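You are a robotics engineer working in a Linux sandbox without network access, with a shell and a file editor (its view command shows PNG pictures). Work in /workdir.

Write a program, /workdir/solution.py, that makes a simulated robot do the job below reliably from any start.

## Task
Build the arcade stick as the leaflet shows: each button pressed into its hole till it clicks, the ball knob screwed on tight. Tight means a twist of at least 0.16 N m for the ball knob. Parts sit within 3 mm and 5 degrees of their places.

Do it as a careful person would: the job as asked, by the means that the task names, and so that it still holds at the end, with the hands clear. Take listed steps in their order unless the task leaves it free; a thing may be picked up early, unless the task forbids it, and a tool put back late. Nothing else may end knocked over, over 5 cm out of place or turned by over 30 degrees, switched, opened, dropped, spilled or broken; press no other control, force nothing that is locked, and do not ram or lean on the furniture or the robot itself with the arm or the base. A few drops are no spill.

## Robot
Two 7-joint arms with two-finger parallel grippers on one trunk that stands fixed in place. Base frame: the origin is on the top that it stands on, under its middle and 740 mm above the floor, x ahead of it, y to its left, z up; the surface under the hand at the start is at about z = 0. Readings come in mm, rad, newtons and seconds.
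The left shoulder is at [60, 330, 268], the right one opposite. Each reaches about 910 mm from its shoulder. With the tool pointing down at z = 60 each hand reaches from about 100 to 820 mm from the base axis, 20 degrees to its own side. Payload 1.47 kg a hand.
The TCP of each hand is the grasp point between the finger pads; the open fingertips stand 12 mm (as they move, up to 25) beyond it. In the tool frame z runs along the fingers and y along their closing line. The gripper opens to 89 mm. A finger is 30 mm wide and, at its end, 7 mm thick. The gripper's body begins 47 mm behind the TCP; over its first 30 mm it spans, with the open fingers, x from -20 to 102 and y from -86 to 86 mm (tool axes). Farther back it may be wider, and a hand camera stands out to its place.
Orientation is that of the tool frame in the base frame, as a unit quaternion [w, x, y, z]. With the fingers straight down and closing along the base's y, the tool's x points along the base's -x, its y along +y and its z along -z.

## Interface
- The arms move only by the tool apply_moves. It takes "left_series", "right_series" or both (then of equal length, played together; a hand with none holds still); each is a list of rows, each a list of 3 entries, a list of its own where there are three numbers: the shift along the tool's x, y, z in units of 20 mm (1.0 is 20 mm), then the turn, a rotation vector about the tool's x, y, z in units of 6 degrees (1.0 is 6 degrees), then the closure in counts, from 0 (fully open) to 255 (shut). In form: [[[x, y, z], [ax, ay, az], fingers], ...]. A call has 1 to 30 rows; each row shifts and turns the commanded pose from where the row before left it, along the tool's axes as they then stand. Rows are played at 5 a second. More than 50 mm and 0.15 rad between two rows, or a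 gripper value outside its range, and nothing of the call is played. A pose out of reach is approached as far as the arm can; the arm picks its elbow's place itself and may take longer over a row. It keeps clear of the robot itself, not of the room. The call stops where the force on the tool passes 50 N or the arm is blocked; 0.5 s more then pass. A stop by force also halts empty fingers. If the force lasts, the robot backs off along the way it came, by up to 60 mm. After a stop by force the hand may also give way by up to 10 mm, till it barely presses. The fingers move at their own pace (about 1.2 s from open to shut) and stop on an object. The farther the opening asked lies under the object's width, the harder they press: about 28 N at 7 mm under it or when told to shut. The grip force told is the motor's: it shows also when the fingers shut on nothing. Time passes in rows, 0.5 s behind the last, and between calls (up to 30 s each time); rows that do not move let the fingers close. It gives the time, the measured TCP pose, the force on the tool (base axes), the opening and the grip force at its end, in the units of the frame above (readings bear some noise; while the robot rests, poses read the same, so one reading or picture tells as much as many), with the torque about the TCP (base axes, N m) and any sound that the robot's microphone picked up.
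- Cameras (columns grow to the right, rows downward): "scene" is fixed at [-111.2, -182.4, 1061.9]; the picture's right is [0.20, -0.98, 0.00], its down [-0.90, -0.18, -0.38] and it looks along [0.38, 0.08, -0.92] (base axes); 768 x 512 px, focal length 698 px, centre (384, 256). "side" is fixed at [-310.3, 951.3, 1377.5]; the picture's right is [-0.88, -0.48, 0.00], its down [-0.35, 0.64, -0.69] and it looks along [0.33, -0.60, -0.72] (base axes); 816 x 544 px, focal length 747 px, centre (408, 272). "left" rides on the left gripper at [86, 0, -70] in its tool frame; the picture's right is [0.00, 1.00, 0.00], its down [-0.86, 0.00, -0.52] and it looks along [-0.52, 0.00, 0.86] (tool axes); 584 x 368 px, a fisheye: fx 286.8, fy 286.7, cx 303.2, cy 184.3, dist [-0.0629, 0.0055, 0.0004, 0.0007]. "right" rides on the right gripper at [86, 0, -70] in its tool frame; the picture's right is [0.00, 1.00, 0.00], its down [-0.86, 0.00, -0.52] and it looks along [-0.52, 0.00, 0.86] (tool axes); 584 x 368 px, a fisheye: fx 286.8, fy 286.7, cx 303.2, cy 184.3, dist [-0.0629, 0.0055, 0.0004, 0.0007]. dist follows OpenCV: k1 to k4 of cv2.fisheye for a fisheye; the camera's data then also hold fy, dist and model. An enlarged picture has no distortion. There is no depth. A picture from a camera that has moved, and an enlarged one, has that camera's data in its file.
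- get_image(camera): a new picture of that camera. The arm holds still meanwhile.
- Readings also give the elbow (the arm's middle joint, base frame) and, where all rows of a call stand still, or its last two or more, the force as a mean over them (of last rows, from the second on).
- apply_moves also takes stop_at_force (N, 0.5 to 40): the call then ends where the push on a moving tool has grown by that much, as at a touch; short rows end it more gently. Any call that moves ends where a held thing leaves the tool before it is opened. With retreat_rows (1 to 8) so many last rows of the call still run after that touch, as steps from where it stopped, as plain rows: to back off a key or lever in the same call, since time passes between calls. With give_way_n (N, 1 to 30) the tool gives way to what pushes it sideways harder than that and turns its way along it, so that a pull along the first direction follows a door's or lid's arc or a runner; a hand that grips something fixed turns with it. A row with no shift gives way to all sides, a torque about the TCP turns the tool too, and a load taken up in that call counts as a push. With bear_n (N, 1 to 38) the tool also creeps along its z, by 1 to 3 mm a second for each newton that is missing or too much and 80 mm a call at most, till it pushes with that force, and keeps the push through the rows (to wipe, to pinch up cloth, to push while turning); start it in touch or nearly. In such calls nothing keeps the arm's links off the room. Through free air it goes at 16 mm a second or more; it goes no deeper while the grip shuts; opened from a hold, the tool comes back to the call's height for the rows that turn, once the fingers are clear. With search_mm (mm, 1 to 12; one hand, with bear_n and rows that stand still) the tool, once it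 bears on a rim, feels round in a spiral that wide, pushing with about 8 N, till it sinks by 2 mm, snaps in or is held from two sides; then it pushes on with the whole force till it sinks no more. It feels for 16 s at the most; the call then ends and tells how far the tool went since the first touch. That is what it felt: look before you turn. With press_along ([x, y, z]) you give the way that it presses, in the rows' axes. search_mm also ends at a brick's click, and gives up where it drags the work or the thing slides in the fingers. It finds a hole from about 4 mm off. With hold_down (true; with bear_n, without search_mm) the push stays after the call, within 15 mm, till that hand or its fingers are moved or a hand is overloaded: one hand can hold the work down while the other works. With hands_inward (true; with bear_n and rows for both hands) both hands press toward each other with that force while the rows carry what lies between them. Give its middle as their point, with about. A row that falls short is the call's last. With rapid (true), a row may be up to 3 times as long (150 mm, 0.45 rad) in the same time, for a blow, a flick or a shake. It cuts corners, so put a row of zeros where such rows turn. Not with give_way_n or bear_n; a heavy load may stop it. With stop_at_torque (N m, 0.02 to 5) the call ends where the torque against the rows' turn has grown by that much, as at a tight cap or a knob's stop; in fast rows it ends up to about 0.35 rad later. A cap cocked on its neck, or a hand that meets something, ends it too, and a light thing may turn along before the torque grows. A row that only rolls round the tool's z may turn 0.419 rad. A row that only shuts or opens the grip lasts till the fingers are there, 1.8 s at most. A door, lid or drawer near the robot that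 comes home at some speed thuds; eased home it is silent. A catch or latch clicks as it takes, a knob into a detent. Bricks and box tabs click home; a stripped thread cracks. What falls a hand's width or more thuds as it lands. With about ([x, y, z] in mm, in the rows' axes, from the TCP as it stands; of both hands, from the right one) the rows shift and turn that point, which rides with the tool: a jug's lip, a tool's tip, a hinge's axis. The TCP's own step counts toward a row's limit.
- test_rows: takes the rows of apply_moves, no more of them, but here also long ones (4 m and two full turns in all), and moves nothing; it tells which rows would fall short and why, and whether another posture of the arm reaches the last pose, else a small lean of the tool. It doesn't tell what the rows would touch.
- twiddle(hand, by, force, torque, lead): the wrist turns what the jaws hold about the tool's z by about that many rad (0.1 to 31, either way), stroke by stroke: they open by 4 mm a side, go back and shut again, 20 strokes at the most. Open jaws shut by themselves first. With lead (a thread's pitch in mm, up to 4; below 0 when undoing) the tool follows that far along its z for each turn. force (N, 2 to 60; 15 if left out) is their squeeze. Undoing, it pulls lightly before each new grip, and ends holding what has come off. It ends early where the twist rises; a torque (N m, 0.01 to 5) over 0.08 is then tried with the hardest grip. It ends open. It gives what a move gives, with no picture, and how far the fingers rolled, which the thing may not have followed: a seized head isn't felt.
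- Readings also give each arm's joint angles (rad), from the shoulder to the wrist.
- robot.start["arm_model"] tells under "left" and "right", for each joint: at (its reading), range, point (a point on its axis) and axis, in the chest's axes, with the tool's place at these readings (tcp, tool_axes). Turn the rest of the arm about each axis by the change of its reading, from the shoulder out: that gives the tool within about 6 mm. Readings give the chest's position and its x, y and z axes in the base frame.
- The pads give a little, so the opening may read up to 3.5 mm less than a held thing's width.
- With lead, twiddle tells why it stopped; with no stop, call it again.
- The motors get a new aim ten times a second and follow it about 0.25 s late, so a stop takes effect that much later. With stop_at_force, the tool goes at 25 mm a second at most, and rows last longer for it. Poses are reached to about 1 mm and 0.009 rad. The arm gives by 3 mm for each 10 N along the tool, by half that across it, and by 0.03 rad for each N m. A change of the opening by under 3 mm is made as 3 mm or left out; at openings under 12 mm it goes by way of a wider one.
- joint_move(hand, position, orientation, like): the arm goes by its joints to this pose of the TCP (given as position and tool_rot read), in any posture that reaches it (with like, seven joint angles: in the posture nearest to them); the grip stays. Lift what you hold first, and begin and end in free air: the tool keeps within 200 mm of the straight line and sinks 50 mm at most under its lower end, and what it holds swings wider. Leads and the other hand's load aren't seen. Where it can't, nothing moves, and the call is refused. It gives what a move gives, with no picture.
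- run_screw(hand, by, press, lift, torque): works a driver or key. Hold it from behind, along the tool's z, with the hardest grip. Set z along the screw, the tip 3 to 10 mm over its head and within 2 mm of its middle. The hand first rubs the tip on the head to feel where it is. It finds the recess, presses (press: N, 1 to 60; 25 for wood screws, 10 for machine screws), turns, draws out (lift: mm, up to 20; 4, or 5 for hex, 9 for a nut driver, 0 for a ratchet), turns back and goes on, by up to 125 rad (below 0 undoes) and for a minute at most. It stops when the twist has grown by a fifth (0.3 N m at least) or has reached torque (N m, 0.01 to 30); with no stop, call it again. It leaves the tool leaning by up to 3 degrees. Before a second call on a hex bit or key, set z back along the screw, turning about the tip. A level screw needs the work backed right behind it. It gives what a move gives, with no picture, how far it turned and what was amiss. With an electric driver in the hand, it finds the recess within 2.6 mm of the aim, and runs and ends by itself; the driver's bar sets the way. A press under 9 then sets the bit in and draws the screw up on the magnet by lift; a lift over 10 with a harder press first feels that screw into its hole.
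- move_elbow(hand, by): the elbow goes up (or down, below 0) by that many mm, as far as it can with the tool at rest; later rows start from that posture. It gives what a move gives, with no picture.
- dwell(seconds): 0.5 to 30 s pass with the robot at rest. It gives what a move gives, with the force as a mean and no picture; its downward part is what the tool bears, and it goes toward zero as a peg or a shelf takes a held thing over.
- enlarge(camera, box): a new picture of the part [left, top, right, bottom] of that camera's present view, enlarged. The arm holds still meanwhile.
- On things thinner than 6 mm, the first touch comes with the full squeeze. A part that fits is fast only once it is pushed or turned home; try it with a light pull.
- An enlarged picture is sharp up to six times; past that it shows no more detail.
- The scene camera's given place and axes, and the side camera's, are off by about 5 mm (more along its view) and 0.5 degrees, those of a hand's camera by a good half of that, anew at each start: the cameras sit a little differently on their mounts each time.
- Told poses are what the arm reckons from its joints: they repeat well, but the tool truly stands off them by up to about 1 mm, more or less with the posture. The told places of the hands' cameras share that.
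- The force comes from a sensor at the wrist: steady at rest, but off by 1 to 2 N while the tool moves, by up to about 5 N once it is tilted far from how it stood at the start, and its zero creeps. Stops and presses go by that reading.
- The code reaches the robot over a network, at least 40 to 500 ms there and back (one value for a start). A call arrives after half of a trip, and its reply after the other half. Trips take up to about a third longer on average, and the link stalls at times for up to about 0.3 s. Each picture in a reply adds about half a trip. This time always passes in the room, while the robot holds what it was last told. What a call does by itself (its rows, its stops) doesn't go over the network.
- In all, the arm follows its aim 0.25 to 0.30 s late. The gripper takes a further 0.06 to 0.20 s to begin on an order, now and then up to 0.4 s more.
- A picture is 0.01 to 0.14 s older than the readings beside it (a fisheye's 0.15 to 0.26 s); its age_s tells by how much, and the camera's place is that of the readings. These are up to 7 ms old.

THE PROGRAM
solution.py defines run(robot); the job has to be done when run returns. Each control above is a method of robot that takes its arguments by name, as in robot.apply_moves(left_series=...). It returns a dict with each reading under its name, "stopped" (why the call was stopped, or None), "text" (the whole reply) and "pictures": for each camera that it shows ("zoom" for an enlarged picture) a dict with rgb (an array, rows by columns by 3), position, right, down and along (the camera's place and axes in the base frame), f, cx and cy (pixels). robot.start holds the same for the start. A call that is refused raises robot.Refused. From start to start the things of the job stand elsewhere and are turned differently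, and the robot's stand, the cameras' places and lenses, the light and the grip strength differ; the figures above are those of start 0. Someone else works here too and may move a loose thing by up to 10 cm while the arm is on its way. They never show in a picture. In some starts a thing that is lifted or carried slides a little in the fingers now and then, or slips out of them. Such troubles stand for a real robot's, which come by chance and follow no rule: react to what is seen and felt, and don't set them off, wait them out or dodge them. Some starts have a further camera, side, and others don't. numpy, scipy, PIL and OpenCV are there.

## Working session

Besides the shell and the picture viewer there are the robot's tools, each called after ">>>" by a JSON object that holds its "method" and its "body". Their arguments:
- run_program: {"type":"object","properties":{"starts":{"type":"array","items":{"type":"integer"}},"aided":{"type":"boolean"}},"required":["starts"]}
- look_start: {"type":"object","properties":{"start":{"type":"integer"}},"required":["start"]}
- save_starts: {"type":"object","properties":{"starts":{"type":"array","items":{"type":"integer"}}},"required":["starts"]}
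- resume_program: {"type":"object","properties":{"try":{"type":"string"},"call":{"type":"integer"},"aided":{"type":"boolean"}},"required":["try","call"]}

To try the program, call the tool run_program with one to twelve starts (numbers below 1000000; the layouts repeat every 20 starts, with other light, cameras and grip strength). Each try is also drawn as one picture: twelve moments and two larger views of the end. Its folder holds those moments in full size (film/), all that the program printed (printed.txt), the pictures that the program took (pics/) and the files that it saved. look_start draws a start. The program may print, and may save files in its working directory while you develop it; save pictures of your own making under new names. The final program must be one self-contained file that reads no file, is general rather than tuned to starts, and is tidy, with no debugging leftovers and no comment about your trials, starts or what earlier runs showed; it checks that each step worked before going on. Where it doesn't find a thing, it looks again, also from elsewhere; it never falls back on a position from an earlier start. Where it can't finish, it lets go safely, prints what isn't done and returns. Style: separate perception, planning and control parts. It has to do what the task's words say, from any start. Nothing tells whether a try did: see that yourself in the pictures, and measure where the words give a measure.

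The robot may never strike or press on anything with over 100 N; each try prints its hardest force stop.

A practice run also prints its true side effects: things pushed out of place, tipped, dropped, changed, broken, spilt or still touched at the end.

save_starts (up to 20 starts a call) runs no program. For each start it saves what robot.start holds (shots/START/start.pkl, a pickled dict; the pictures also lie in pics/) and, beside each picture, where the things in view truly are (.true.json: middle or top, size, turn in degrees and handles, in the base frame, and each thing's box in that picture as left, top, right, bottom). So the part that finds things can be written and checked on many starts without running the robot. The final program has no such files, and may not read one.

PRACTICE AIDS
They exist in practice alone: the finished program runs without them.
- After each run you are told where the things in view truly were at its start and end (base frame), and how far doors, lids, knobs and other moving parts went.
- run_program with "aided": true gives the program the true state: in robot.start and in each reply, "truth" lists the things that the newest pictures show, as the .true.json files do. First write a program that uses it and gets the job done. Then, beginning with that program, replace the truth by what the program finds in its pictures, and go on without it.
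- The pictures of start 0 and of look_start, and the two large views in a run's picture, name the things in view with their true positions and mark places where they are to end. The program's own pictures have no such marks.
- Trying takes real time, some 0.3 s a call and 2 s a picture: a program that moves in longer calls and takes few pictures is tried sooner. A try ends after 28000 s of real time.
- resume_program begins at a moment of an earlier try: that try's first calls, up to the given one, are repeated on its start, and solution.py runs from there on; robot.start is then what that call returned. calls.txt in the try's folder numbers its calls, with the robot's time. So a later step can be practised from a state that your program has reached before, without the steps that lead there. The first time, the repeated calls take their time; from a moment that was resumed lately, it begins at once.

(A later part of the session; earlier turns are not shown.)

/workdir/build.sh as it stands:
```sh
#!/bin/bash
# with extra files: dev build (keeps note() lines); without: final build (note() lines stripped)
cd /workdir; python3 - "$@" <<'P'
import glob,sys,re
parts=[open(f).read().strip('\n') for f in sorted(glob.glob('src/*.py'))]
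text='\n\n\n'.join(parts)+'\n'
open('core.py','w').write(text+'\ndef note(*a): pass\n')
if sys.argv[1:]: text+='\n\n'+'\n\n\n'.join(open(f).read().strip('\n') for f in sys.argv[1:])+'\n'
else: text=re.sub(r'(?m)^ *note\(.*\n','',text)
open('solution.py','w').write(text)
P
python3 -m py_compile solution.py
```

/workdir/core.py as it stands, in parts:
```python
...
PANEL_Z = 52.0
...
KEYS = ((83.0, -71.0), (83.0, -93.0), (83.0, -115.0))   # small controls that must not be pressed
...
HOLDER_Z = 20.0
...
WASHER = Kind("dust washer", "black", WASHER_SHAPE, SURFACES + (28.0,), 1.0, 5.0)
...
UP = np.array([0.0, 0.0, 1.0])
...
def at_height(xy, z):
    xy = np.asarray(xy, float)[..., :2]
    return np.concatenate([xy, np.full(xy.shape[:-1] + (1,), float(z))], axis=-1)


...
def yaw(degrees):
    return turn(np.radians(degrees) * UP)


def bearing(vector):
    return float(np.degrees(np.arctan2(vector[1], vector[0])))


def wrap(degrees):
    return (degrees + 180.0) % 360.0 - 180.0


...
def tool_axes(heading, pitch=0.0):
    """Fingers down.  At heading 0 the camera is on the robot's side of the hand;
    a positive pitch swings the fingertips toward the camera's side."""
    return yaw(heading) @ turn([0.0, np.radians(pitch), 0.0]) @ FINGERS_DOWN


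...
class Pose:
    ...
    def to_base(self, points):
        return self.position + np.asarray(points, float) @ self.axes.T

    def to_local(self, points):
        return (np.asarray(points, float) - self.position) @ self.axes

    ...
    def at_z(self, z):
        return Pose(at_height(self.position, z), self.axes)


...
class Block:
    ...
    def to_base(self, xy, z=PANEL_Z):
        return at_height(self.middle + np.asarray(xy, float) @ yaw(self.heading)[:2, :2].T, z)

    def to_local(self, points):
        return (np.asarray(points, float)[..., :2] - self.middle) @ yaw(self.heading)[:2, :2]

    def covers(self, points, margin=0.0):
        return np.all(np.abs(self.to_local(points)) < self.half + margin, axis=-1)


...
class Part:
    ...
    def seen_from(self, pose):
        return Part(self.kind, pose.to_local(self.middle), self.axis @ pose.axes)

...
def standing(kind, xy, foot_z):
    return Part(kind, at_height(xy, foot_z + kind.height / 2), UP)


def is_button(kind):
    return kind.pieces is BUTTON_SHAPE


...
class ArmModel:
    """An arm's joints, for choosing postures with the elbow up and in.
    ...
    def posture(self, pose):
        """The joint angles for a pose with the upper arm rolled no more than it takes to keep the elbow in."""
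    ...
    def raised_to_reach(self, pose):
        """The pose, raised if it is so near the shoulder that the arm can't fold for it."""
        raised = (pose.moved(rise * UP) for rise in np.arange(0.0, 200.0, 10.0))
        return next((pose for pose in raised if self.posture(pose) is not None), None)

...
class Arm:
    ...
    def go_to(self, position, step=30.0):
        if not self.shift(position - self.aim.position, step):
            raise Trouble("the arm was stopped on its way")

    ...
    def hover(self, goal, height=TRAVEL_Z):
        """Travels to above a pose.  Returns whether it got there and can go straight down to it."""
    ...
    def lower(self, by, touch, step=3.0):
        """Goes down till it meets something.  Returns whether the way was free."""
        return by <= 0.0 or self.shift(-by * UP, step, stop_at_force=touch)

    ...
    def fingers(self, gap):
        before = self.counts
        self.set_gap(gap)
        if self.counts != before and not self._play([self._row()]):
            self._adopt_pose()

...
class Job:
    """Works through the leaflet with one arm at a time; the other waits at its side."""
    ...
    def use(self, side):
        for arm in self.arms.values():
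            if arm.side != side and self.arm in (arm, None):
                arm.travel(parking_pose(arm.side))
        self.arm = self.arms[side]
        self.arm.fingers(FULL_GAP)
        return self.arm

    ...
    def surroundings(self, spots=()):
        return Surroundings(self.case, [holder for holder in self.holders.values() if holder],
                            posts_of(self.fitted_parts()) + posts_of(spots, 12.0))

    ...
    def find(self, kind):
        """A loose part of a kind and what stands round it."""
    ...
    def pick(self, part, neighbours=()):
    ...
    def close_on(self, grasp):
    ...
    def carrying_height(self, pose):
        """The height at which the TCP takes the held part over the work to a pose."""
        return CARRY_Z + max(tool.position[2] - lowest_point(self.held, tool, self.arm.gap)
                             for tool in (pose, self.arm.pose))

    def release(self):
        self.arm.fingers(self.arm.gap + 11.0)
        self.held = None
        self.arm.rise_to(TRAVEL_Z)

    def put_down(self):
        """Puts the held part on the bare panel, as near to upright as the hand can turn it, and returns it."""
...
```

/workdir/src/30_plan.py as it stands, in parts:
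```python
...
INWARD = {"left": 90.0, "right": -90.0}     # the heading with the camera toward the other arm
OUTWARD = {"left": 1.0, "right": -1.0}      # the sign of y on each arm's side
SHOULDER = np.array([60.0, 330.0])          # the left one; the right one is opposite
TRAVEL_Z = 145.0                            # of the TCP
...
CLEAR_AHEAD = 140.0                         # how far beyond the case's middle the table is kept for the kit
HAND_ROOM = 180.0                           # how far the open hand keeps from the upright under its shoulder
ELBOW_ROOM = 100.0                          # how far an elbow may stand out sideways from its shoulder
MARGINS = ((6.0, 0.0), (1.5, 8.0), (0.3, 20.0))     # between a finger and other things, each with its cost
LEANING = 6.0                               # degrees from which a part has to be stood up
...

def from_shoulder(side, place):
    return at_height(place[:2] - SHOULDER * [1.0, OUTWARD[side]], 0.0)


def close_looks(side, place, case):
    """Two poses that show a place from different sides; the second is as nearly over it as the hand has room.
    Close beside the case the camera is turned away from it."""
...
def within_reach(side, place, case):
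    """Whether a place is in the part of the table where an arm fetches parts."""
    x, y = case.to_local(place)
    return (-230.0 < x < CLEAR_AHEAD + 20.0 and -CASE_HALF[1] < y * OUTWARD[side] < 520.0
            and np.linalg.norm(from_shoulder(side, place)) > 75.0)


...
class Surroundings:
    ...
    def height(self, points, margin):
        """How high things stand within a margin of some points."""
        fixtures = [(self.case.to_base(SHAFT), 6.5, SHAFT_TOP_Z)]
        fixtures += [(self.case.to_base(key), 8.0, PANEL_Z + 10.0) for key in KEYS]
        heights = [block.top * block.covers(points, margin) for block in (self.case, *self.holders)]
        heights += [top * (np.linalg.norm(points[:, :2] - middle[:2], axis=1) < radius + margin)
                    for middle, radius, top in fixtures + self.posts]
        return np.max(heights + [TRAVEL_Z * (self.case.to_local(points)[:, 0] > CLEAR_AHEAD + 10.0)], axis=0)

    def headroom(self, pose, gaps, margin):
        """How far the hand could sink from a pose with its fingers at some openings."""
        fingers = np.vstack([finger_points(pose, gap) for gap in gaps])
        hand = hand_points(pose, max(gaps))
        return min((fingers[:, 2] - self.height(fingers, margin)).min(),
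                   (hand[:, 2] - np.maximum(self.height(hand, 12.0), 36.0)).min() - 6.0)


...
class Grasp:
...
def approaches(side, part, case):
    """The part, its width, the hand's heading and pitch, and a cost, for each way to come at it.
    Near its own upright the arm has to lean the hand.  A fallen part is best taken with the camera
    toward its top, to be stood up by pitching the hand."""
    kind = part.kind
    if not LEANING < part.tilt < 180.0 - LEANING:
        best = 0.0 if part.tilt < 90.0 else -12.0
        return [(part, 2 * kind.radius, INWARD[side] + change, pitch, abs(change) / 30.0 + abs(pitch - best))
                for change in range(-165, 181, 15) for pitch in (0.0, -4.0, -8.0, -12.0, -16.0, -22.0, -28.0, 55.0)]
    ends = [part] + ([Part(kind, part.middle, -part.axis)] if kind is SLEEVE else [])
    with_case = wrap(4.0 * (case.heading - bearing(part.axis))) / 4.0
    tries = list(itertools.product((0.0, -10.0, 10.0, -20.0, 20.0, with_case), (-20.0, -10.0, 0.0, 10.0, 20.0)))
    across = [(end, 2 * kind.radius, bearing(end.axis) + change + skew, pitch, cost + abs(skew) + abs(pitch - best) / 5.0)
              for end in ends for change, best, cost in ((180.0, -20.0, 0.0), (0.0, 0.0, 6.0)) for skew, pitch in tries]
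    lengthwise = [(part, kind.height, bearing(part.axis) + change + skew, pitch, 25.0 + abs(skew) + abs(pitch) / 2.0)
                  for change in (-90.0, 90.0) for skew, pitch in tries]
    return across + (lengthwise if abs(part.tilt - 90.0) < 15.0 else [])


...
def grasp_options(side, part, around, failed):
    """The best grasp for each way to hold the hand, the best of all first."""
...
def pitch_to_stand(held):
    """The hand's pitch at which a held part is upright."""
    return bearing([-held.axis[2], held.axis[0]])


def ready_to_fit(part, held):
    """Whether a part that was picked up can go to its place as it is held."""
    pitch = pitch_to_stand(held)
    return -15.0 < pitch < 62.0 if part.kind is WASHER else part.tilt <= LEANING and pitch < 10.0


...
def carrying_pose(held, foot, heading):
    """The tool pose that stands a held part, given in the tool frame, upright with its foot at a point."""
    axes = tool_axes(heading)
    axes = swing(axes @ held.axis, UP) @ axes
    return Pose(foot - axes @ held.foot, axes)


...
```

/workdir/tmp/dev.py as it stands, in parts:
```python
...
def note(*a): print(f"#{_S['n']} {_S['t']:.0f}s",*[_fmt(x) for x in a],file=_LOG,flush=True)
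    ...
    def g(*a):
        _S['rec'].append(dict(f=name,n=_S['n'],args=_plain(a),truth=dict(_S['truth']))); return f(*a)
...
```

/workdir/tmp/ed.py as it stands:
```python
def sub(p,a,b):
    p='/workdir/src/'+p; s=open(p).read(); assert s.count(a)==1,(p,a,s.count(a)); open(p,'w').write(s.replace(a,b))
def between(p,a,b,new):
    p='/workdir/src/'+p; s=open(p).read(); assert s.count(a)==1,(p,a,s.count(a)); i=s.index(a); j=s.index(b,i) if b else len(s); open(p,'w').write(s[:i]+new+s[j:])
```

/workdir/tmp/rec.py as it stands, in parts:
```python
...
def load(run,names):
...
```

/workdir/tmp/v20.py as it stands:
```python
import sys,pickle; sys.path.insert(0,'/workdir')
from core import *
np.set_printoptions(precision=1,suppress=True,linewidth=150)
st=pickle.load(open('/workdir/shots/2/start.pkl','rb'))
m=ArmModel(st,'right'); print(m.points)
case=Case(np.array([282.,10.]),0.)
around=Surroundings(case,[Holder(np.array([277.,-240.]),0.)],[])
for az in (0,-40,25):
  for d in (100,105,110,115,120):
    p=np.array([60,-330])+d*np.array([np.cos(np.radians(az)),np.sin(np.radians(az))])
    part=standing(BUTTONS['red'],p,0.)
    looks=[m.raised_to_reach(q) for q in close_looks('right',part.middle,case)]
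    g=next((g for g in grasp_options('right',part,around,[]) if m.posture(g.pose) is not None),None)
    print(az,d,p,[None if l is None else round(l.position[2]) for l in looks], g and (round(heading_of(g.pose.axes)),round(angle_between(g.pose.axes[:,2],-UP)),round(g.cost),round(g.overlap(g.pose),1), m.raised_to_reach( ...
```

```bash
cd /workdir; cat > tmp/v24.py <<'P'
import sys,pickle; sys.path.insert(0,'/workdir')
from core import *
np.set_printoptions(precision=2,suppress=True,linewidth=150)
st=pickle.load(open('/workdir/shots/2/start.pkl','rb'))
m=ArmModel(st,'right')
p=np.array([155.,-340.,0])
for pitch in (55,45,35):
  for h in (-45,-30,-15,15,30):
    ax=tool_axes(h,pitch); g=Pose(p+25.5*UP-ax@[0,0,16.],ax); t=m.raised_to_reach(g.at_z(145.))
    print(pitch,h,m.posture(g), t and t.position[2], t and m.posture(t))
P
python3 tmp/v24.py; grep -c test_rows runs/037_start8/calls.txt; grep -c "grasp" runs/037_start8/log.txt
```

```text
55 -45 None 155.0 [-0.59 -0.29  0.    2.71  0.16  1.67 -3.01]
55 -30 None 305.0 [-0.41 -0.48  0.    2.4   0.11  2.18 -3.01]
55 -15 None None None
55 15 None None None
55 30 None 165.0 [ 0.34 -0.31  0.    2.69 -0.15  1.71  3.01]
45 -45 None 145.0 [-0.56 -0.48  0.    2.81  0.16  1.58 -2.98]
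45 -30 None 245.0 [-0.39 -0.6   0.    2.59  0.1   1.94 -3.01]
45 -15 None None None
45 15 None 315.0 [ 0.15 -0.62  0.    2.4  -0.09  2.15  3.01]
45 30 None 145.0 [ 0.31 -0.47  0.    2.81 -0.15  1.58  2.99]
35 -45 [-0.49 -0.32  0.    3.03  0.19  1.03 -3.  ] 145.0 [-0.52 -0.73  0.    2.91  0.15  1.56 -2.93]
35 -30 None 145.0 [-0.36 -0.68  0.    2.88  0.09  1.55 -3.01]
35 -15 None None None
35 15 None 205.0 [ 0.12 -0.77  0.    2.75 -0.08  1.77  3.01]
35 30 [ 0.25 -0.32  0.    3.03 -0.18  1.03  3.01] 145.0 [ 0.28 -0.72  0.    2.9  -0.14  1.56  2.94]
20
12
```

```bash
cd /workdir; cat > tmp/e20.py <<'P'
def _b(job):
    arm=job.use('right'); arm.fingers(47.)
    for pitch,hs in ((-28,(180,150)),(-34,(180,150,135)),(-40,(180,150,135)),(-46,(180,135)),(40,(45,60,75)),(50,(45,60,75))):
        for h in hs:
            out=[]
            for d in (105,98,92,86):
                ax=tool_axes(h,pitch); g=Pose(np.array([60.+d,-330,27.5])-ax@[0,0,16.],ax)
                ok=arm.hover(g); out.append((d,'ok' if ok else 'ik' if arm.model.posture(g) is None else 'no'))
                if not ok: break
            note('PROBE',pitch,h,out)
Job.build=_b
P
./build.sh tmp/dev.py tmp/e20.py
```

```text
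(no output)
```

>>> {"method": "run_program", "body": {"starts": [2], "aided": true}}

```text
start 2: the program ran to its end; ended at 73 s after 69 calls; force stops 0; side effects: none; picture: runs/038_start2/film.png
truly, at the start (base frame, mm): shaft sleeve middle [338.0, 281.0, 33.0], turned -90.0 degrees; dust washer middle [338.0, 217.0, 29.0], turned -90.0 degrees; green arcade button middle [216.0, 276.0, 20.0], turned -90.0 degrees; red arcade button middle [216.0, 214.0, 20.0], turned -90.0 degrees; yellow arcade button middle [267.0, 354.0, 16.0], turned 114.0 degrees; blue arcade button middle [275.0, 276.0, 20.0], turned 142.0 degrees; yellow arcade button middle [215.0, -209.0, 20.0], turned -90.0 degrees; blue arcade button middle [215.0, -271.0, 20.0], turned -90.0 degrees; red arcade button middle [273.0, -209.0, 20.0], turned -90.0 degrees; green arcade button middle [254.0, -360.0, 16.0], turned -58.0 degrees; ball knob middle [337.0, -240.0, 37.0], turned -90.0 degrees; arcade stick leaflet middle [527.0, -292.0, 133.0], turned -97.0 degrees; arcade stick case middle [282.0, 10.0, 45.0], turned -90.0 degrees; ball holder middle [277.0, -240.0, 14.0], turned -90.0 degrees; teal t-shirt middle [530.0, 134.0, 46.0], its own corners (two of the hem, then the upper outer ends) [[629.0, 91.0, 2.0], [597.0, 110.0, 2.0], [627.0, 173.0, 31.0], [626.0, 160.0, 4.0]], the middle of its top edge [472.0, 155.0, 79.0], 13% lying open; sleeve holder middle [278.0, 245.0, 16.0], turned -90.0 degrees
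truly, at the end (base frame, mm): shaft sleeve middle [338.0, 281.0, 33.0], turned -90.0 degrees; dust washer middle [338.0, 217.0, 29.0], turned -90.0 degrees; green arcade button middle [216.0, 276.0, 20.0], turned -90.0 degrees; red arcade button middle [216.0, 214.0, 20.0], turned -90.0 degrees; yellow arcade button middle [267.0, 354.0, 16.0], turned 114.0 degrees; blue arcade button middle [275.0, 276.0, 20.0], turned 142.0 degrees; yellow arcade button middle [215.0, -209.0, 20.0], turned -90.0 degrees; blue arcade button middle [215.0, -271.0, 20.0], turned -90.0 degrees; red arcade button middle [273.0, -209.0, 20.0], turned -90.0 degrees; green arcade button middle [254.0, -360.0, 16.0], turned -58.0 degrees; ball knob middle [337.0, -240.0, 37.0], turned -90.0 degrees; green jack plug middle [217.0, 498.0, 7.0], turned -101.0 degrees; green lead middle [344.0, 520.0, 3.0]; green jack plug middle [217.0, 542.0, 7.0], turned -111.0 degrees; arcade stick leaflet middle [527.0, -292.0, 133.0], turned -97.0 degrees; sleeve holder middle [278.0, 245.0, 16.0], turned -90.0 degrees
Not done: red button, red button, yellow button, yellow button, green button, green button, blue button, blue button, shaft sleeve, dust washer, ball knob
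```

```bash
cd /workdir; cut -d' ' -f3- runs/038_start2/log.txt | cut -c1-120 | uniq -c
```

```text
      1 PROBE -28 180 ((105,ok),(98,ok),(92,no))
      1 PROBE -28 150 ((105,no))
      1 PROBE -34 180 ((105,ok),(98,ok),(92,no))
      1 PROBE -34 150 ((105,no))
      2   REFUSED joint_move it found no way there; nothing moved
      1 PROBE -34 135 ((105,no))
      1 PROBE -40 180 ((105,ok),(98,ok),(92,no))
      1 PROBE -40 150 ((105,no))
      1   REFUSED joint_move it found no way there; nothing moved
      1 PROBE -40 135 ((105,no))
      1 PROBE -46 180 ((105,ok),(98,ok),(92,no))
      1   REFUSED joint_move it found no way there; nothing moved
      1 PROBE -46 135 ((105,no))
      1 PROBE 40 45 ((105,no))
      2   REFUSED joint_move it found no way there; nothing moved
      1 PROBE 40 60 ((105,no))
      2   REFUSED joint_move it found no way there; nothing moved
      1 PROBE 40 75 ((105,no))
      1 PROBE 50 45 ((105,ik))
      1 PROBE 50 60 ((105,ik))
      2   REFUSED joint_move it found no way there; nothing moved
      1 PROBE 50 75 ((105,no))
```

```bash
cd /workdir/tmp; python3 - <<'P'
from ed import *
sub('30_plan.py', '''        return [(part, 2 * kind.radius, INWARD[side] + change, pitch, abs(change) / 30.0 + abs(pitch - best))
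                for change in range(-165, 181, 15) for pitch in (0.0, -4.0, -8.0, -12.0, -16.0, -22.0, -28.0, 55.0)]
''', '''        camera_out = wrap(bearing(-from_shoulder(side, part.middle)) - INWARD[side])
        return [(part, 2 * kind.radius, INWARD[side] + change, pitch, abs(change) / 30.0 + abs(pitch - best))
                for change in (*range(-165, 181, 15), camera_out)
                for pitch in (0.0, -4.0, -8.0, -12.0, -16.0, -22.0, -28.0)]
''')
sub('30_plan.py', '''    pitch = pitch_to_stand(held)
    return -15.0 < pitch < 62.0 if part.kind is WASHER else part.tilt <= LEANING and pitch < 10.0
''', '''    return part.tilt <= LEANING or part.kind is WASHER and -15.0 < pitch_to_stand(held) < 62.0
''')
sub('30_plan.py', '''        fixtures += [(self.case.to_base(key), 8.0, PANEL_Z + 10.0) for key in KEYS]
''', '''        fixtures += [(self.case.to_base(key), 8.0, PANEL_Z + 10.0) for key in KEYS]
        fixtures += [(SHOULDER * [1.0, sign], UPRIGHT_ROOM, 2 * TRAVEL_Z) for sign in OUTWARD.values()]
''')
sub('30_plan.py', '''HAND_ROOM = 180.0                           # how far the open hand keeps from the upright under its shoulder
''', '''UPRIGHT_ROOM = 80.0                         # how far the arm keeps its fingers from the upright under a shoulder
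HAND_ROOM = 180.0                           # how far from there the TCP has to be for the open hand to turn freely
''')
sub('30_plan.py', "from_shoulder(side, place)) > 75.0)", "from_shoulder(side, place)) > UPRIGHT_ROOM)")
sub('30_plan.py', '''def from_shoulder(side, place):
    return at_height(place[:2] - SHOULDER * [1.0, OUTWARD[side]], 0.0)


def close_looks''', '''def from_shoulder(side, place):
    """The level way from an arm's upright to a place."""
    return at_height(place[:2] - SHOULDER * [1.0, OUTWARD[side]], 0.0)


def close_looks''')
P
cd ..; ./build.sh; sed -i 's/(100,105,110,115,120)/(86,92,98,106,115)/; s/(0,-40,25)/(-5,-38)/' tmp/v20.py; sed -i 's/g.cost),/g.cost),round(np.linalg.norm(from_shoulder("right",g.pose.position))),/' tmp/v20.py; python3 tmp/v20.py | tail -10
```

```text
-5 86 [ 145.7 -337.5] [145, 145] None
-5 92 [ 151.6 -338. ] [145, 145] None
-5 98 [ 157.6 -338.5] [145, 145] (175, 28, 64, 106, np.float64(-1.0), np.float64(145.0))
-5 106 [ 165.6 -339.2] [145, 145] (175, 28, 54, 109, np.float64(1.1), np.float64(145.0))
-5 115 [ 174.6 -340. ] [145, 145] (-180, 22, 33, 121, np.float64(8.0), np.float64(145.0))
-38 86 [ 127.8 -382.9] [145, 145] None
-38 92 [ 132.5 -386.6] [145, 145] None
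-38 98 [ 137.2 -390.3] [145, 145] (142, 28, 65, 106, np.float64(-1.0), np.float64(145.0))
-38 106 [ 143.5 -395.3] [145, 145] (142, 28, 55, 109, np.float64(1.1), np.float64(145.0))
-38 115 [ 150.6 -400.8] [145, 145] (142, 22, 26, 121, np.float64(8.0), np.float64(145.0))
```

```bash
cd /workdir/tmp; python3 - <<'P'
from ed import *
sub('30_plan.py', "np.maximum(self.height(hand, 12.0), 36.0)).min() - 6.0)", "np.maximum(self.height(hand, 12.0), HOLDER_Z)).min() - 6.0)")
P
cat > s3.py <<'P'
_fetch=Job.fetch; _moved=set(); _appr=approaches; _r3=None
def _fetch3(job,kind):
    global approaches,_r3
    i=len(job.done)
    if i not in _moved and is_button(kind):
        _moved.add(i)
        if _r3 is None: _r3=np.random.default_rng(int(abs(job.arms['left'].lens['position'][0])*100))
        seen,nb=job.find(kind); arm=job.arm; around=job.surroundings(nb)
        for _ in range(200):
            d=_r3.uniform(90,108); az=_r3.uniform(-45,45); p=SHOULDER*[1,OUTWARD[arm.side]]+d*yaw(az)[:2,0]
            if around.height(p[None],0.0)[0]>0 or any(h.covers(p,23.) for h in around.holders): continue
            g=next((g for g in grasp_options(arm.side,standing(kind,p,0.),around,[]) if arm.model.posture(g.pose) is not None),None)
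            note('TARGET',arm.side,d,az,p,g and g.cost)
            if g: break
        else: return _fetch(job,kind)
        job.pick(seen,nb); put=standing(kind,job.put_down().middle,PANEL_Z)
        held=g.part.seen_from(g.pose); pose=carrying_pose(held,put.foot,INWARD[arm.side]); arm.fingers(47.); arm.hover(pose); job.close_on(Grasp(put,pose,34.))
        pose=Pose(at_height(p,0.)-g.pose.axes@job.held.foot,g.pose.axes)
        ok=arm.hover(pose,job.carrying_height(pose)); note('SABOTAGE hover',ok)
        if ok: arm.go_to(pose.position+20*UP); arm.lower(21,touch=3.,step=2.); note('SABOTAGE placed',arm.pose.position-pose.position); job.release(); job.astray=False
        else: job.put_down()
    return _fetch(job,kind)
Job.fetch=_fetch3
STEPS=STEPS[:4]
P
cd ..; ./build.sh tmp/dev.py tmp/s3.py; python3 tmp/v20.py | tail -10
```

```text
-5 86 [ 145.7 -337.5] [145, 145] None
-5 92 [ 151.6 -338. ] [145, 145] (-180, 28, 54, 106, np.float64(8.0), np.float64(145.0))
-5 98 [ 157.6 -338.5] [145, 145] (175, 28, 39, 106, np.float64(8.0), np.float64(145.0))
-5 106 [ 165.6 -339.2] [145, 145] (-180, 28, 31, 114, np.float64(8.0), np.float64(145.0))
-5 115 [ 174.6 -340. ] [145, 145] (150, 28, 32, 122, np.float64(8.0), np.float64(145.0))
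-38 86 [ 127.8 -382.9] [145, 145] None
-38 92 [ 132.5 -386.6] [145, 145] (142, 28, 55, 106, np.float64(8.0), np.float64(145.0))
-38 98 [ 137.2 -390.3] [145, 145] (142, 28, 40, 106, np.float64(8.0), np.float64(145.0))
-38 106 [ 143.5 -395.3] [145, 145] (150, 28, 32, 113, np.float64(8.0), np.float64(145.0))
-38 115 [ 150.6 -400.8] [145, 145] (142, 22, 26, 121, np.float64(8.0), np.float64(145.0))
```

>>> {"method": "run_program", "body": {"starts": [10,8], "aided": true}}

```text
start 10: the program ran to its end; ended at 336 s after 227 calls; force stops 0; side effects: none; picture: runs/039_start10/film.png
truly, at the start (base frame, mm): shaft sleeve middle [337.0, 346.0, 33.0], turned -90.0 degrees; dust washer middle [337.0, 282.0, 29.0], turned -90.0 degrees; green arcade button middle [215.0, 341.0, 20.0], turned -90.0 degrees; red arcade button middle [215.0, 279.0, 20.0], turned -90.0 degrees; yellow arcade button middle [273.0, 341.0, 20.0], turned -90.0 degrees; blue arcade button middle [273.0, 279.0, 20.0], turned -90.0 degrees; yellow arcade button middle [241.0, -316.0, 16.0], turned 165.0 degrees; blue arcade button middle [215.0, -221.0, 20.0], turned -90.0 degrees; red arcade button middle [273.0, -159.0, 20.0], turned -90.0 degrees; green arcade button middle [315.0, -324.0, 16.0], turned -28.0 degrees; ball knob middle [337.0, -190.0, 37.0], turned -90.0 degrees; arcade stick leaflet middle [566.0, -155.0, 133.0], turned -85.0 degrees; teal t-shirt middle [530.0, 184.0, 46.0], its own corners (two of the hem, then the upper outer ends) [[629.0, 141.0, 2.0], [597.0, 160.0, 2.0], [627.0, 223.0, 31.0], [626.0, 210.0, 4.0]], the middle of its top edge [472.0, 205.0, 79.0], 13% lying open; sleeve holder middle [277.0, 310.0, 16.0], turned -90.0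 degrees; arcade stick case middle [282.0, 60.0, 45.0], turned -90.0 degrees; ball holder middle [277.0, -190.0, 14.0], turned -90.0 degrees
truly, at the end (base frame, mm): shaft sleeve middle [337.0, 346.0, 33.0], turned -90.0 degrees; dust washer middle [337.0, 282.0, 29.0], turned -90.0 degrees; green arcade button middle [215.0, 341.0, 20.0], turned -90.0 degrees; red arcade button middle [215.0, 279.0, 20.0], turned -90.0 degrees; yellow arcade button middle [273.0, 341.0, 20.0], turned -90.0 degrees; blue arcade button middle [273.0, 279.0, 20.0], turned -90.0 degrees; yellow arcade button middle [241.0, -316.0, 16.0], turned 165.0 degrees; blue arcade button middle [215.0, -221.0, 20.0], turned -90.0 degrees; red arcade button middle [150.0, -338.0, 16.0], turned 164.0 degrees; green arcade button middle [315.0, -324.0, 16.0], turned -28.0 degrees; ball knob middle [337.0, -190.0, 37.0], turned -90.0 degrees; sleeve holder middle [277.0, 310.0, 16.0], turned -90.0 degrees; blue jack plug middle [217.0, -523.0, 7.0], turned 94.0 degrees; blue lead middle [344.0, -545.0, 3.0]; green jack plug middle [217.0, 548.0, 7.0], turned -101.0 degrees; green lead middle [344.0, 570.0, 3.0]
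Stopped: the fingers have no room round the red button
Not done: red button, red button, yellow button, yellow button

start 8: the program ran to its end; ended at 811 s after 480 calls; force stops 0; side effects: none; picture: runs/039_start8/film.png
truly, at the start (base frame, mm): shaft sleeve middle [337.0, 296.0, 33.0], turned -90.0 degrees; dust washer middle [337.0, 232.0, 29.0], turned -90.0 degrees; green arcade button middle [215.0, 291.0, 20.0], turned -90.0 degrees; red arcade button middle [215.0, 229.0, 20.0], turned -90.0 degrees; yellow arcade button middle [273.0, 291.0, 20.0], turned -90.0 degrees; blue arcade button middle [262.0, 355.0, 16.0], turned 174.0 degrees; yellow arcade button middle [219.0, -202.0, 20.0], turned -94.0 degrees; blue arcade button middle [215.0, -264.0, 20.0], turned -94.0 degrees; red arcade button middle [277.0, -207.0, 20.0], turned -94.0 degrees; green arcade button middle [224.0, -356.0, 16.0], turned 29.0 degrees; ball knob middle [339.0, -242.0, 37.0], turned -94.0 degrees; teal t-shirt middle [530.0, 134.0, 46.0], its own corners (two of the hem, then the upper outer ends) [[629.0, 91.0, 2.0], [597.0, 110.0, 2.0], [627.0, 173.0, 31.0], [626.0, 160.0, 4.0]], the middle of its top edge [472.0, 155.0, 79.0], 13% lying open; sleeve holder middle [277.0, 260.0, 16.0], turned -90.0 degrees; arcade stick leaflet middle [552.0, -216.0, 133.0], turned -94.0 degrees; arcade stick case middle [282.0, 10.0, 45.0], turned -90.0 degrees; ball holder middle [279.0, -238.0, 14.0], turned -94.0 degrees
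truly, at the end (base frame, mm): shaft sleeve middle [337.0, 296.0, 33.0], turned -90.0 degrees; dust washer middle [337.0, 232.0, 29.0], turned -90.0 degrees; green arcade button middle [215.0, 291.0, 20.0], turned -90.0 degrees; red arcade button middle [297.0, 10.0, 44.0], turned -101.0 degrees; yellow arcade button middle [272.0, -27.0, 44.0], turned -90.0 degrees; blue arcade button middle [262.0, 355.0, 16.0], turned 174.0 degrees; yellow arcade button middle [311.0, -27.0, 44.0], turned -63.0 degrees; blue arcade button middle [215.0, -264.0, 20.0], turned -94.0 degrees; red arcade button middle [258.0, 10.0, 44.0], turned -46.0 degrees; green arcade button middle [224.0, -356.0, 16.0], turned 29.0 degrees; ball knob middle [339.0, -242.0, 37.0], turned -94.0 degrees; green jack plug middle [217.0, 498.0, 7.0], turned -101.0 degrees; green lead middle [344.0, 520.0, 3.0]; sleeve holder middle [277.0, 260.0, 16.0], turned -90.0 degrees; green jack plug middle [217.0, 542.0, 7.0], turned -111.0 degrees; ball holder middle [279.0, -238.0, 14.0], turned -94.0 degrees
The arcade stick is built.
```

```bash
cd /workdir; for s in 10 8; do echo == $s; grep "TARGET\|SABOTAGE\|TROUBLE\|REFUSED\|STOP\|LEAN\|SHORT\|HEARD\|MET\|grasp" runs/039_start$s/log.txt | sed 's/^#[0-9]* [0-9]*s//' | cut -c1-100 | grep -v "None$\|grasp .34[0-9]\|grasp .2" | uniq -c | head -26; done
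```

```text
== 10
      1  TARGET right 98.97 -4.85 [158.62,-338.36] 46.68
      2    REFUSED joint_move it found no way there; nothing moved
      1  SABOTAGE hover True
      1  SABOTAGE placed [0.08,-0.07,5.78]
      6  TROUBLE the fingers have no room round the red button
== 8
      1  TARGET right 98.33 -13.15 [155.75,-352.37] 41.1
      1  SABOTAGE hover False
      1  TARGET left 105.74 43.31 [136.94,402.54] 32.44
      1  SABOTAGE hover True
      1  SABOTAGE placed [-0.08,0.64,-0.3]
      1  grasp [143.5,407.73,39.72] -150.0 28.0 8.0 32.0
      1  TARGET left 93.86 27.35 [143.36,373.13] 49.91
      1  SABOTAGE hover False
      1  TARGET right 105.83 -32.73 [149.02,-387.23] 32.0
      1  SABOTAGE hover True
      1  SABOTAGE placed [-0.46,0.43,0.03]
      1  grasp [155.61,-390.72,39.72] 150.0 28.0 8.0 32.0
```

```bash
cd /workdir; cat > tmp/s4.py <<'P'
_fetch=Job.fetch; _moved=set(); _r3=None
def _fetch3(job,kind):
    global _r3
    i=len(job.done)
    if i not in _moved and is_button(kind):
        _moved.add(i)
        if _r3 is None: _r3=np.random.default_rng(int(abs(job.arms['left'].lens['position'][0])*100))
        seen,nb=job.find(kind); arm=job.arm; around=job.surroundings(nb); mode=_r3.choice(['far','far','out','tight'])
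        for _ in range(3000):
            x,y={'far':((85,132),(300,420)),'out':((-100,80),(430,475)),'tight':((-125,125),(200,400))}[mode]
            p=job.case.to_base([_r3.uniform(*x),_r3.uniform(*y)*OUTWARD[arm.side]])[:2]
            if around.height(p[None],19.0)[0]>0 or mode=='tight' and around.height(p[None],24.0)[0]==0: continue
            g=next((g for g in grasp_options(arm.side,standing(kind,p,0.),around,[]) if arm.model.posture(g.pose) is not None),None)
            note('TARGET',mode,arm.side,job.case.to_local(p),g and g.cost)
            if g: break
        else: return _fetch(job,kind)
        job.pick(seen,nb); put=standing(kind,job.put_down().middle,PANEL_Z)
        held=g.part.seen_from(g.pose); pose=carrying_pose(held,put.foot,INWARD[arm.side]); arm.fingers(47.); arm.hover(pose); job.close_on(Grasp(put,pose,34.))
        pose=Pose(at_height(p,0.)-g.pose.axes@job.held.foot,g.pose.axes)
        ok=arm.hover(pose,job.carrying_height(pose))
        if ok: arm.go_to(pose.position+20*UP); arm.lower(21,touch=3.,step=2.); note('SABOTAGE placed',arm.pose.position-pose.position); job.release(); job.astray=False
        else: note('SABOTAGE no hover'); job.put_down()
    return _fetch(job,kind)
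Job.fetch=_fetch3
STEPS=STEPS[:8]
P
./build.sh tmp/dev.py tmp/s4.py
```

```text
(no output)
```

>>> {"method": "run_program", "body": {"starts": [17,7], "aided": true}}

```text
start 17: the program ran to its end; ended at 1373 s after 876 calls; force stops 0; side effects: none; picture: runs/040_start17/film.png
truly, at the start (base frame, mm): shaft sleeve middle [337.0, 346.0, 33.0], turned -90.0 degrees; dust washer middle [337.0, 282.0, 29.0], turned -90.0 degrees; green arcade button middle [215.0, 341.0, 20.0], turned -90.0 degrees; red arcade button middle [215.0, 279.0, 20.0], turned -90.0 degrees; yellow arcade button middle [273.0, 341.0, 20.0], turned -90.0 degrees; blue arcade button middle [273.0, 279.0, 20.0], turned -90.0 degrees; yellow arcade button middle [215.0, -159.0, 20.0], turned -90.0 degrees; blue arcade button middle [279.0, -318.0, 16.0], turned -130.0 degrees; red arcade button middle [273.0, -159.0, 20.0], turned -90.0 degrees; green arcade button middle [273.0, -221.0, 20.0], turned -90.0 degrees; ball knob middle [337.0, -190.0, 37.0], turned -90.0 degrees; teal t-shirt middle [530.0, 184.0, 46.0], its own corners (two of the hem, then the upper outer ends) [[629.0, 141.0, 2.0], [597.0, 160.0, 2.0], [627.0, 223.0, 31.0], [626.0, 210.0, 4.0]], the middle of its top edge [472.0, 205.0, 79.0], 13% lying open; arcade stick leaflet middle [513.0, -180.0, 133.0], turned -87.0 degrees; arcade stick case middle [282.0, 60.0, 45.0], turned -90.0 degrees; sleeve holder middle [277.0, 310.0, 16.0], turned -90.0 degrees; ball holder middle [277.0, -190.0, 14.0], turned -90.0 degrees
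truly, at the end (base frame, mm): shaft sleeve middle [337.0, 346.0, 33.0], turned -90.0 degrees; dust washer middle [337.0, 282.0, 29.0], turned -90.0 degrees; green arcade button middle [311.0, -16.0, 44.0], turned -151.0 degrees; red arcade button middle [297.0, 60.0, 44.0], turned -149.0 degrees; yellow arcade button middle [272.0, 23.0, 44.0], turned -134.0 degrees; blue arcade button middle [265.0, -55.0, 44.0], turned -91.0 degrees; yellow arcade button middle [311.0, 23.0, 44.0], turned -81.0 degrees; blue arcade button middle [304.0, -55.0, 44.0], turned -117.0 degrees; red arcade button middle [258.0, 60.0, 44.0], turned -45.0 degrees; green arcade button middle [272.0, -16.0, 44.0], turned -82.0 degrees; ball knob middle [337.0, -190.0, 37.0], turned -90.0 degrees; sleeve holder middle [277.0, 310.0, 16.0], turned -90.0 degrees; blue jack plug middle [217.0, -523.0, 7.0], turned 94.0 degrees; blue lead middle [344.0, -545.0, 3.0]; green jack plug middle [217.0, 548.0, 7.0], turned -101.0 degrees; green lead middle [344.0, 570.0, 3.0]
The arcade stick is built.

start 7: the program ran to its end; ended at 1573 s after 1000 calls; force stops 0; side effects: none; picture: runs/040_start7/film.png
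truly, at the start (base frame, mm): shaft sleeve middle [337.0, 196.0, 33.0], turned -90.0 degrees; dust washer middle [337.0, 132.0, 29.0], turned -90.0 degrees; green arcade button middle [215.0, 191.0, 20.0], turned -90.0 degrees; red arcade button middle [215.0, 129.0, 20.0], turned -90.0 degrees; yellow arcade button middle [273.0, 191.0, 20.0], turned -90.0 degrees; blue arcade button middle [273.0, 129.0, 20.0], turned -90.0 degrees; yellow arcade button middle [215.0, -309.0, 20.0], turned -90.0 degrees; blue arcade button middle [297.0, -450.0, 16.0], turned 83.0 degrees; red arcade button middle [273.0, -309.0, 20.0], turned -90.0 degrees; green arcade button middle [238.0, -424.0, 16.0], turned 37.0 degrees; ball knob middle [337.0, -340.0, 37.0], turned -90.0 degrees; teal t-shirt middle [530.0, 34.0, 46.0], its own corners (two of the hem, then the upper outer ends) [[629.0, -9.0, 2.0], [597.0, 10.0, 2.0], [627.0, 73.0, 31.0], [626.0, 60.0, 4.0]], the middle of its top edge [472.0, 55.0, 79.0], 13% lying open; sleeve holder middle [277.0, 160.0, 16.0], turned -90.0 degrees; arcade stick case middle [282.0, -90.0, 45.0], turned -90.0 degrees; arcade stick leaflet middle [555.0, -304.0, 133.0], turned -99.0 degrees; ball holder middle [277.0, -340.0, 14.0], turned -90.0 degrees
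truly, at the end (base frame, mm): shaft sleeve middle [337.0, 196.0, 33.0], turned -90.0 degrees; dust washer middle [337.0, 132.0, 29.0], turned -90.0 degrees; green arcade button middle [311.0, -166.0, 44.0], turned -91.0 degrees; red arcade button middle [297.0, -90.0, 44.0], turned -126.0 degrees; yellow arcade button middle [272.0, -127.0, 44.0], turned -91.0 degrees; blue arcade button middle [265.0, -205.0, 44.0], turned -90.0 degrees; yellow arcade button middle [311.0, -127.0, 44.0], turned 135.0 degrees; blue arcade button middle [304.0, -205.0, 44.0], turned 80.0 degrees; red arcade button middle [258.0, -90.0, 44.0], turned -45.0 degrees; green arcade button middle [272.0, -166.0, 44.0], turned 131.0 degrees; ball knob middle [337.0, -340.0, 37.0], turned -90.0 degrees; green lead middle [344.0, 420.0, 3.0]; ball holder middle [277.0, -340.0, 14.0], turned -90.0 degrees; green jack plug middle [217.0, 398.0, 7.0], turned -101.0 degrees; green jack plug middle [217.0, 442.0, 7.0], turned -111.0 degrees; yellow lead middle [344.0, 490.0, 3.0]
The arcade stick is built.
```

```bash
cd /workdir; for s in 17 7; do echo == $s; grep "TARGET\|SABOTAGE no\|TROUBLE\|REFUSED\|STOP\|LEAN\|SHORT\|HEARD\|MET\|ELBOW" runs/040_start$s/log.txt | sed 's/^#[0-9]* [0-9]*s//' | cut -c1-100 | uniq -c | head -26; done
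```

```text
== 17
      1  TARGET tight right [-101.86,-334.25] 55.04
      1    SHORT (right hand out of reach, approached as far as the arm can: row 5 (row 5: the arm would mee
      1  MET -18.27
      1  TROUBLE the fingers met something on the way down to the red button
      1  TARGET far left [119.8,363.01] 19.0
      1  TARGET out left [7.33,435.2] -0.0
      1  TARGET tight right [108.81,-224.4] 13.3
      1  TARGET out right [-10.17,-464.12] -0.0
      1  TARGET far left [122.65,399.48] 19.0
      1  TARGET out left [69.0,455.98] -0.0
      1  TARGET far right [111.31,-407.42] 14.5
== 7
      1  TARGET far right [85.23,-351.63] 1.5
      1  TARGET far left [92.37,418.1] 5.5
      1  TARGET far left [111.13,303.88] 11.0
      1  TARGET far right [115.23,-308.08] 15.0
      1  TROUBLE the yellow button is not in its place
      1  TARGET tight right [27.92,-398.42] -0.0
      1  TARGET out left [-92.49,449.88] 24.0
      1    SHORT (left hand out of reach, approached as far as the arm can: row 2 (row 2: the arm would meet
      1  TROUBLE the arm was stopped on its way
      1  TARGET far left [89.46,337.72] 3.5
      1  TARGET far right [121.0,-369.01] 19.0
```

```bash
cd /workdir; grep -B9 -A6 "is not in its place" runs/040_start7/log.txt | cut -c1-150; grep -B3 -A8 "was stopped on its way" runs/040_start7/log.txt | cut -c1-150
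```

```text
#399 619s SABOTAGE placed [0.34,-0.11,0.09]
#412 641s match yellow button 0.64 yellow button@[398.76,-396.77,0.0]ax[0.0,0.0,1.0]
#416 656s grasp [395.41,-396.77,41.25] -0.0 12.0 8.0 15.0
#423 667s gripped 32.8 [-0.01,0.47,-0.75] [-0.04,0.47,1.12]
#428 676s refined [0.18,0.73,0.0]
#429 676s in hand 0.7 0.7 [0.5,-0.25,-0.05]
#434 684s lowered [0.27,0.0,47.6] [-0.3,-3.1,3.19]
#434 684s slid True 47.6 [-0.3,-3.1,3.19]
#444 695s on place yellow button 0.38 [-0.2,-2.4,12.8]
#444 695s TROUBLE the yellow button is not in its place
#453 704s on place yellow button 0.38 [0.25,-2.4,12.45]
#462 715s match yellow button 0.62 yellow button@[311.29,-126.09,41.1]ax[0.0,-0.16,0.99]
#466 729s grasp [311.47,-135.61,86.28] 91.13 20.0 3.43 2.28
#473 740s gripped 33.1 [0.33,0.21,0.72] [-0.35,0.53,1.17]
#478 747s put down [344.35,24.78,98.99] -90.0 10.0 0.83
#480 752s   touched at [0.35,0.02,-0.39]
#707 1105s refined [0.05,-0.21,0.0]
#708 1105s in hand 0.71 0.72 [-1.35,0.45,0.4]
#709 1107s   SHORT (left hand out of reach, approached as far as the arm can: row 2 (row 2: the arm would meet the other arm; short by 13.0 )
#709 1107s TROUBLE the arm was stopped on its way
#713 1111s put down [344.0,16.67,92.56] 90.0 22.5 0.58
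#715 1116s   touched at [0.6,-0.27,0.14]
#728 1131s on place green button 0.25 [-2.4,-1.15,-2.8]
#737 1142s match green button 0.63 green button@[344.39,23.1,52.0]ax[0.0,0.0,1.0]
#741 1152s grasp [344.39,23.1,93.6] 90.0 0.0 8.0 -0.0
#748 1162s gripped 33.1 [0.21,-0.2,0.9] [-0.59,-0.54,0.4]
#753 1168s refined [0.31,-0.16,0.0]
#754 1168s in hand 0.7 0.7 [-0.25,-0.25,-0.45]
```

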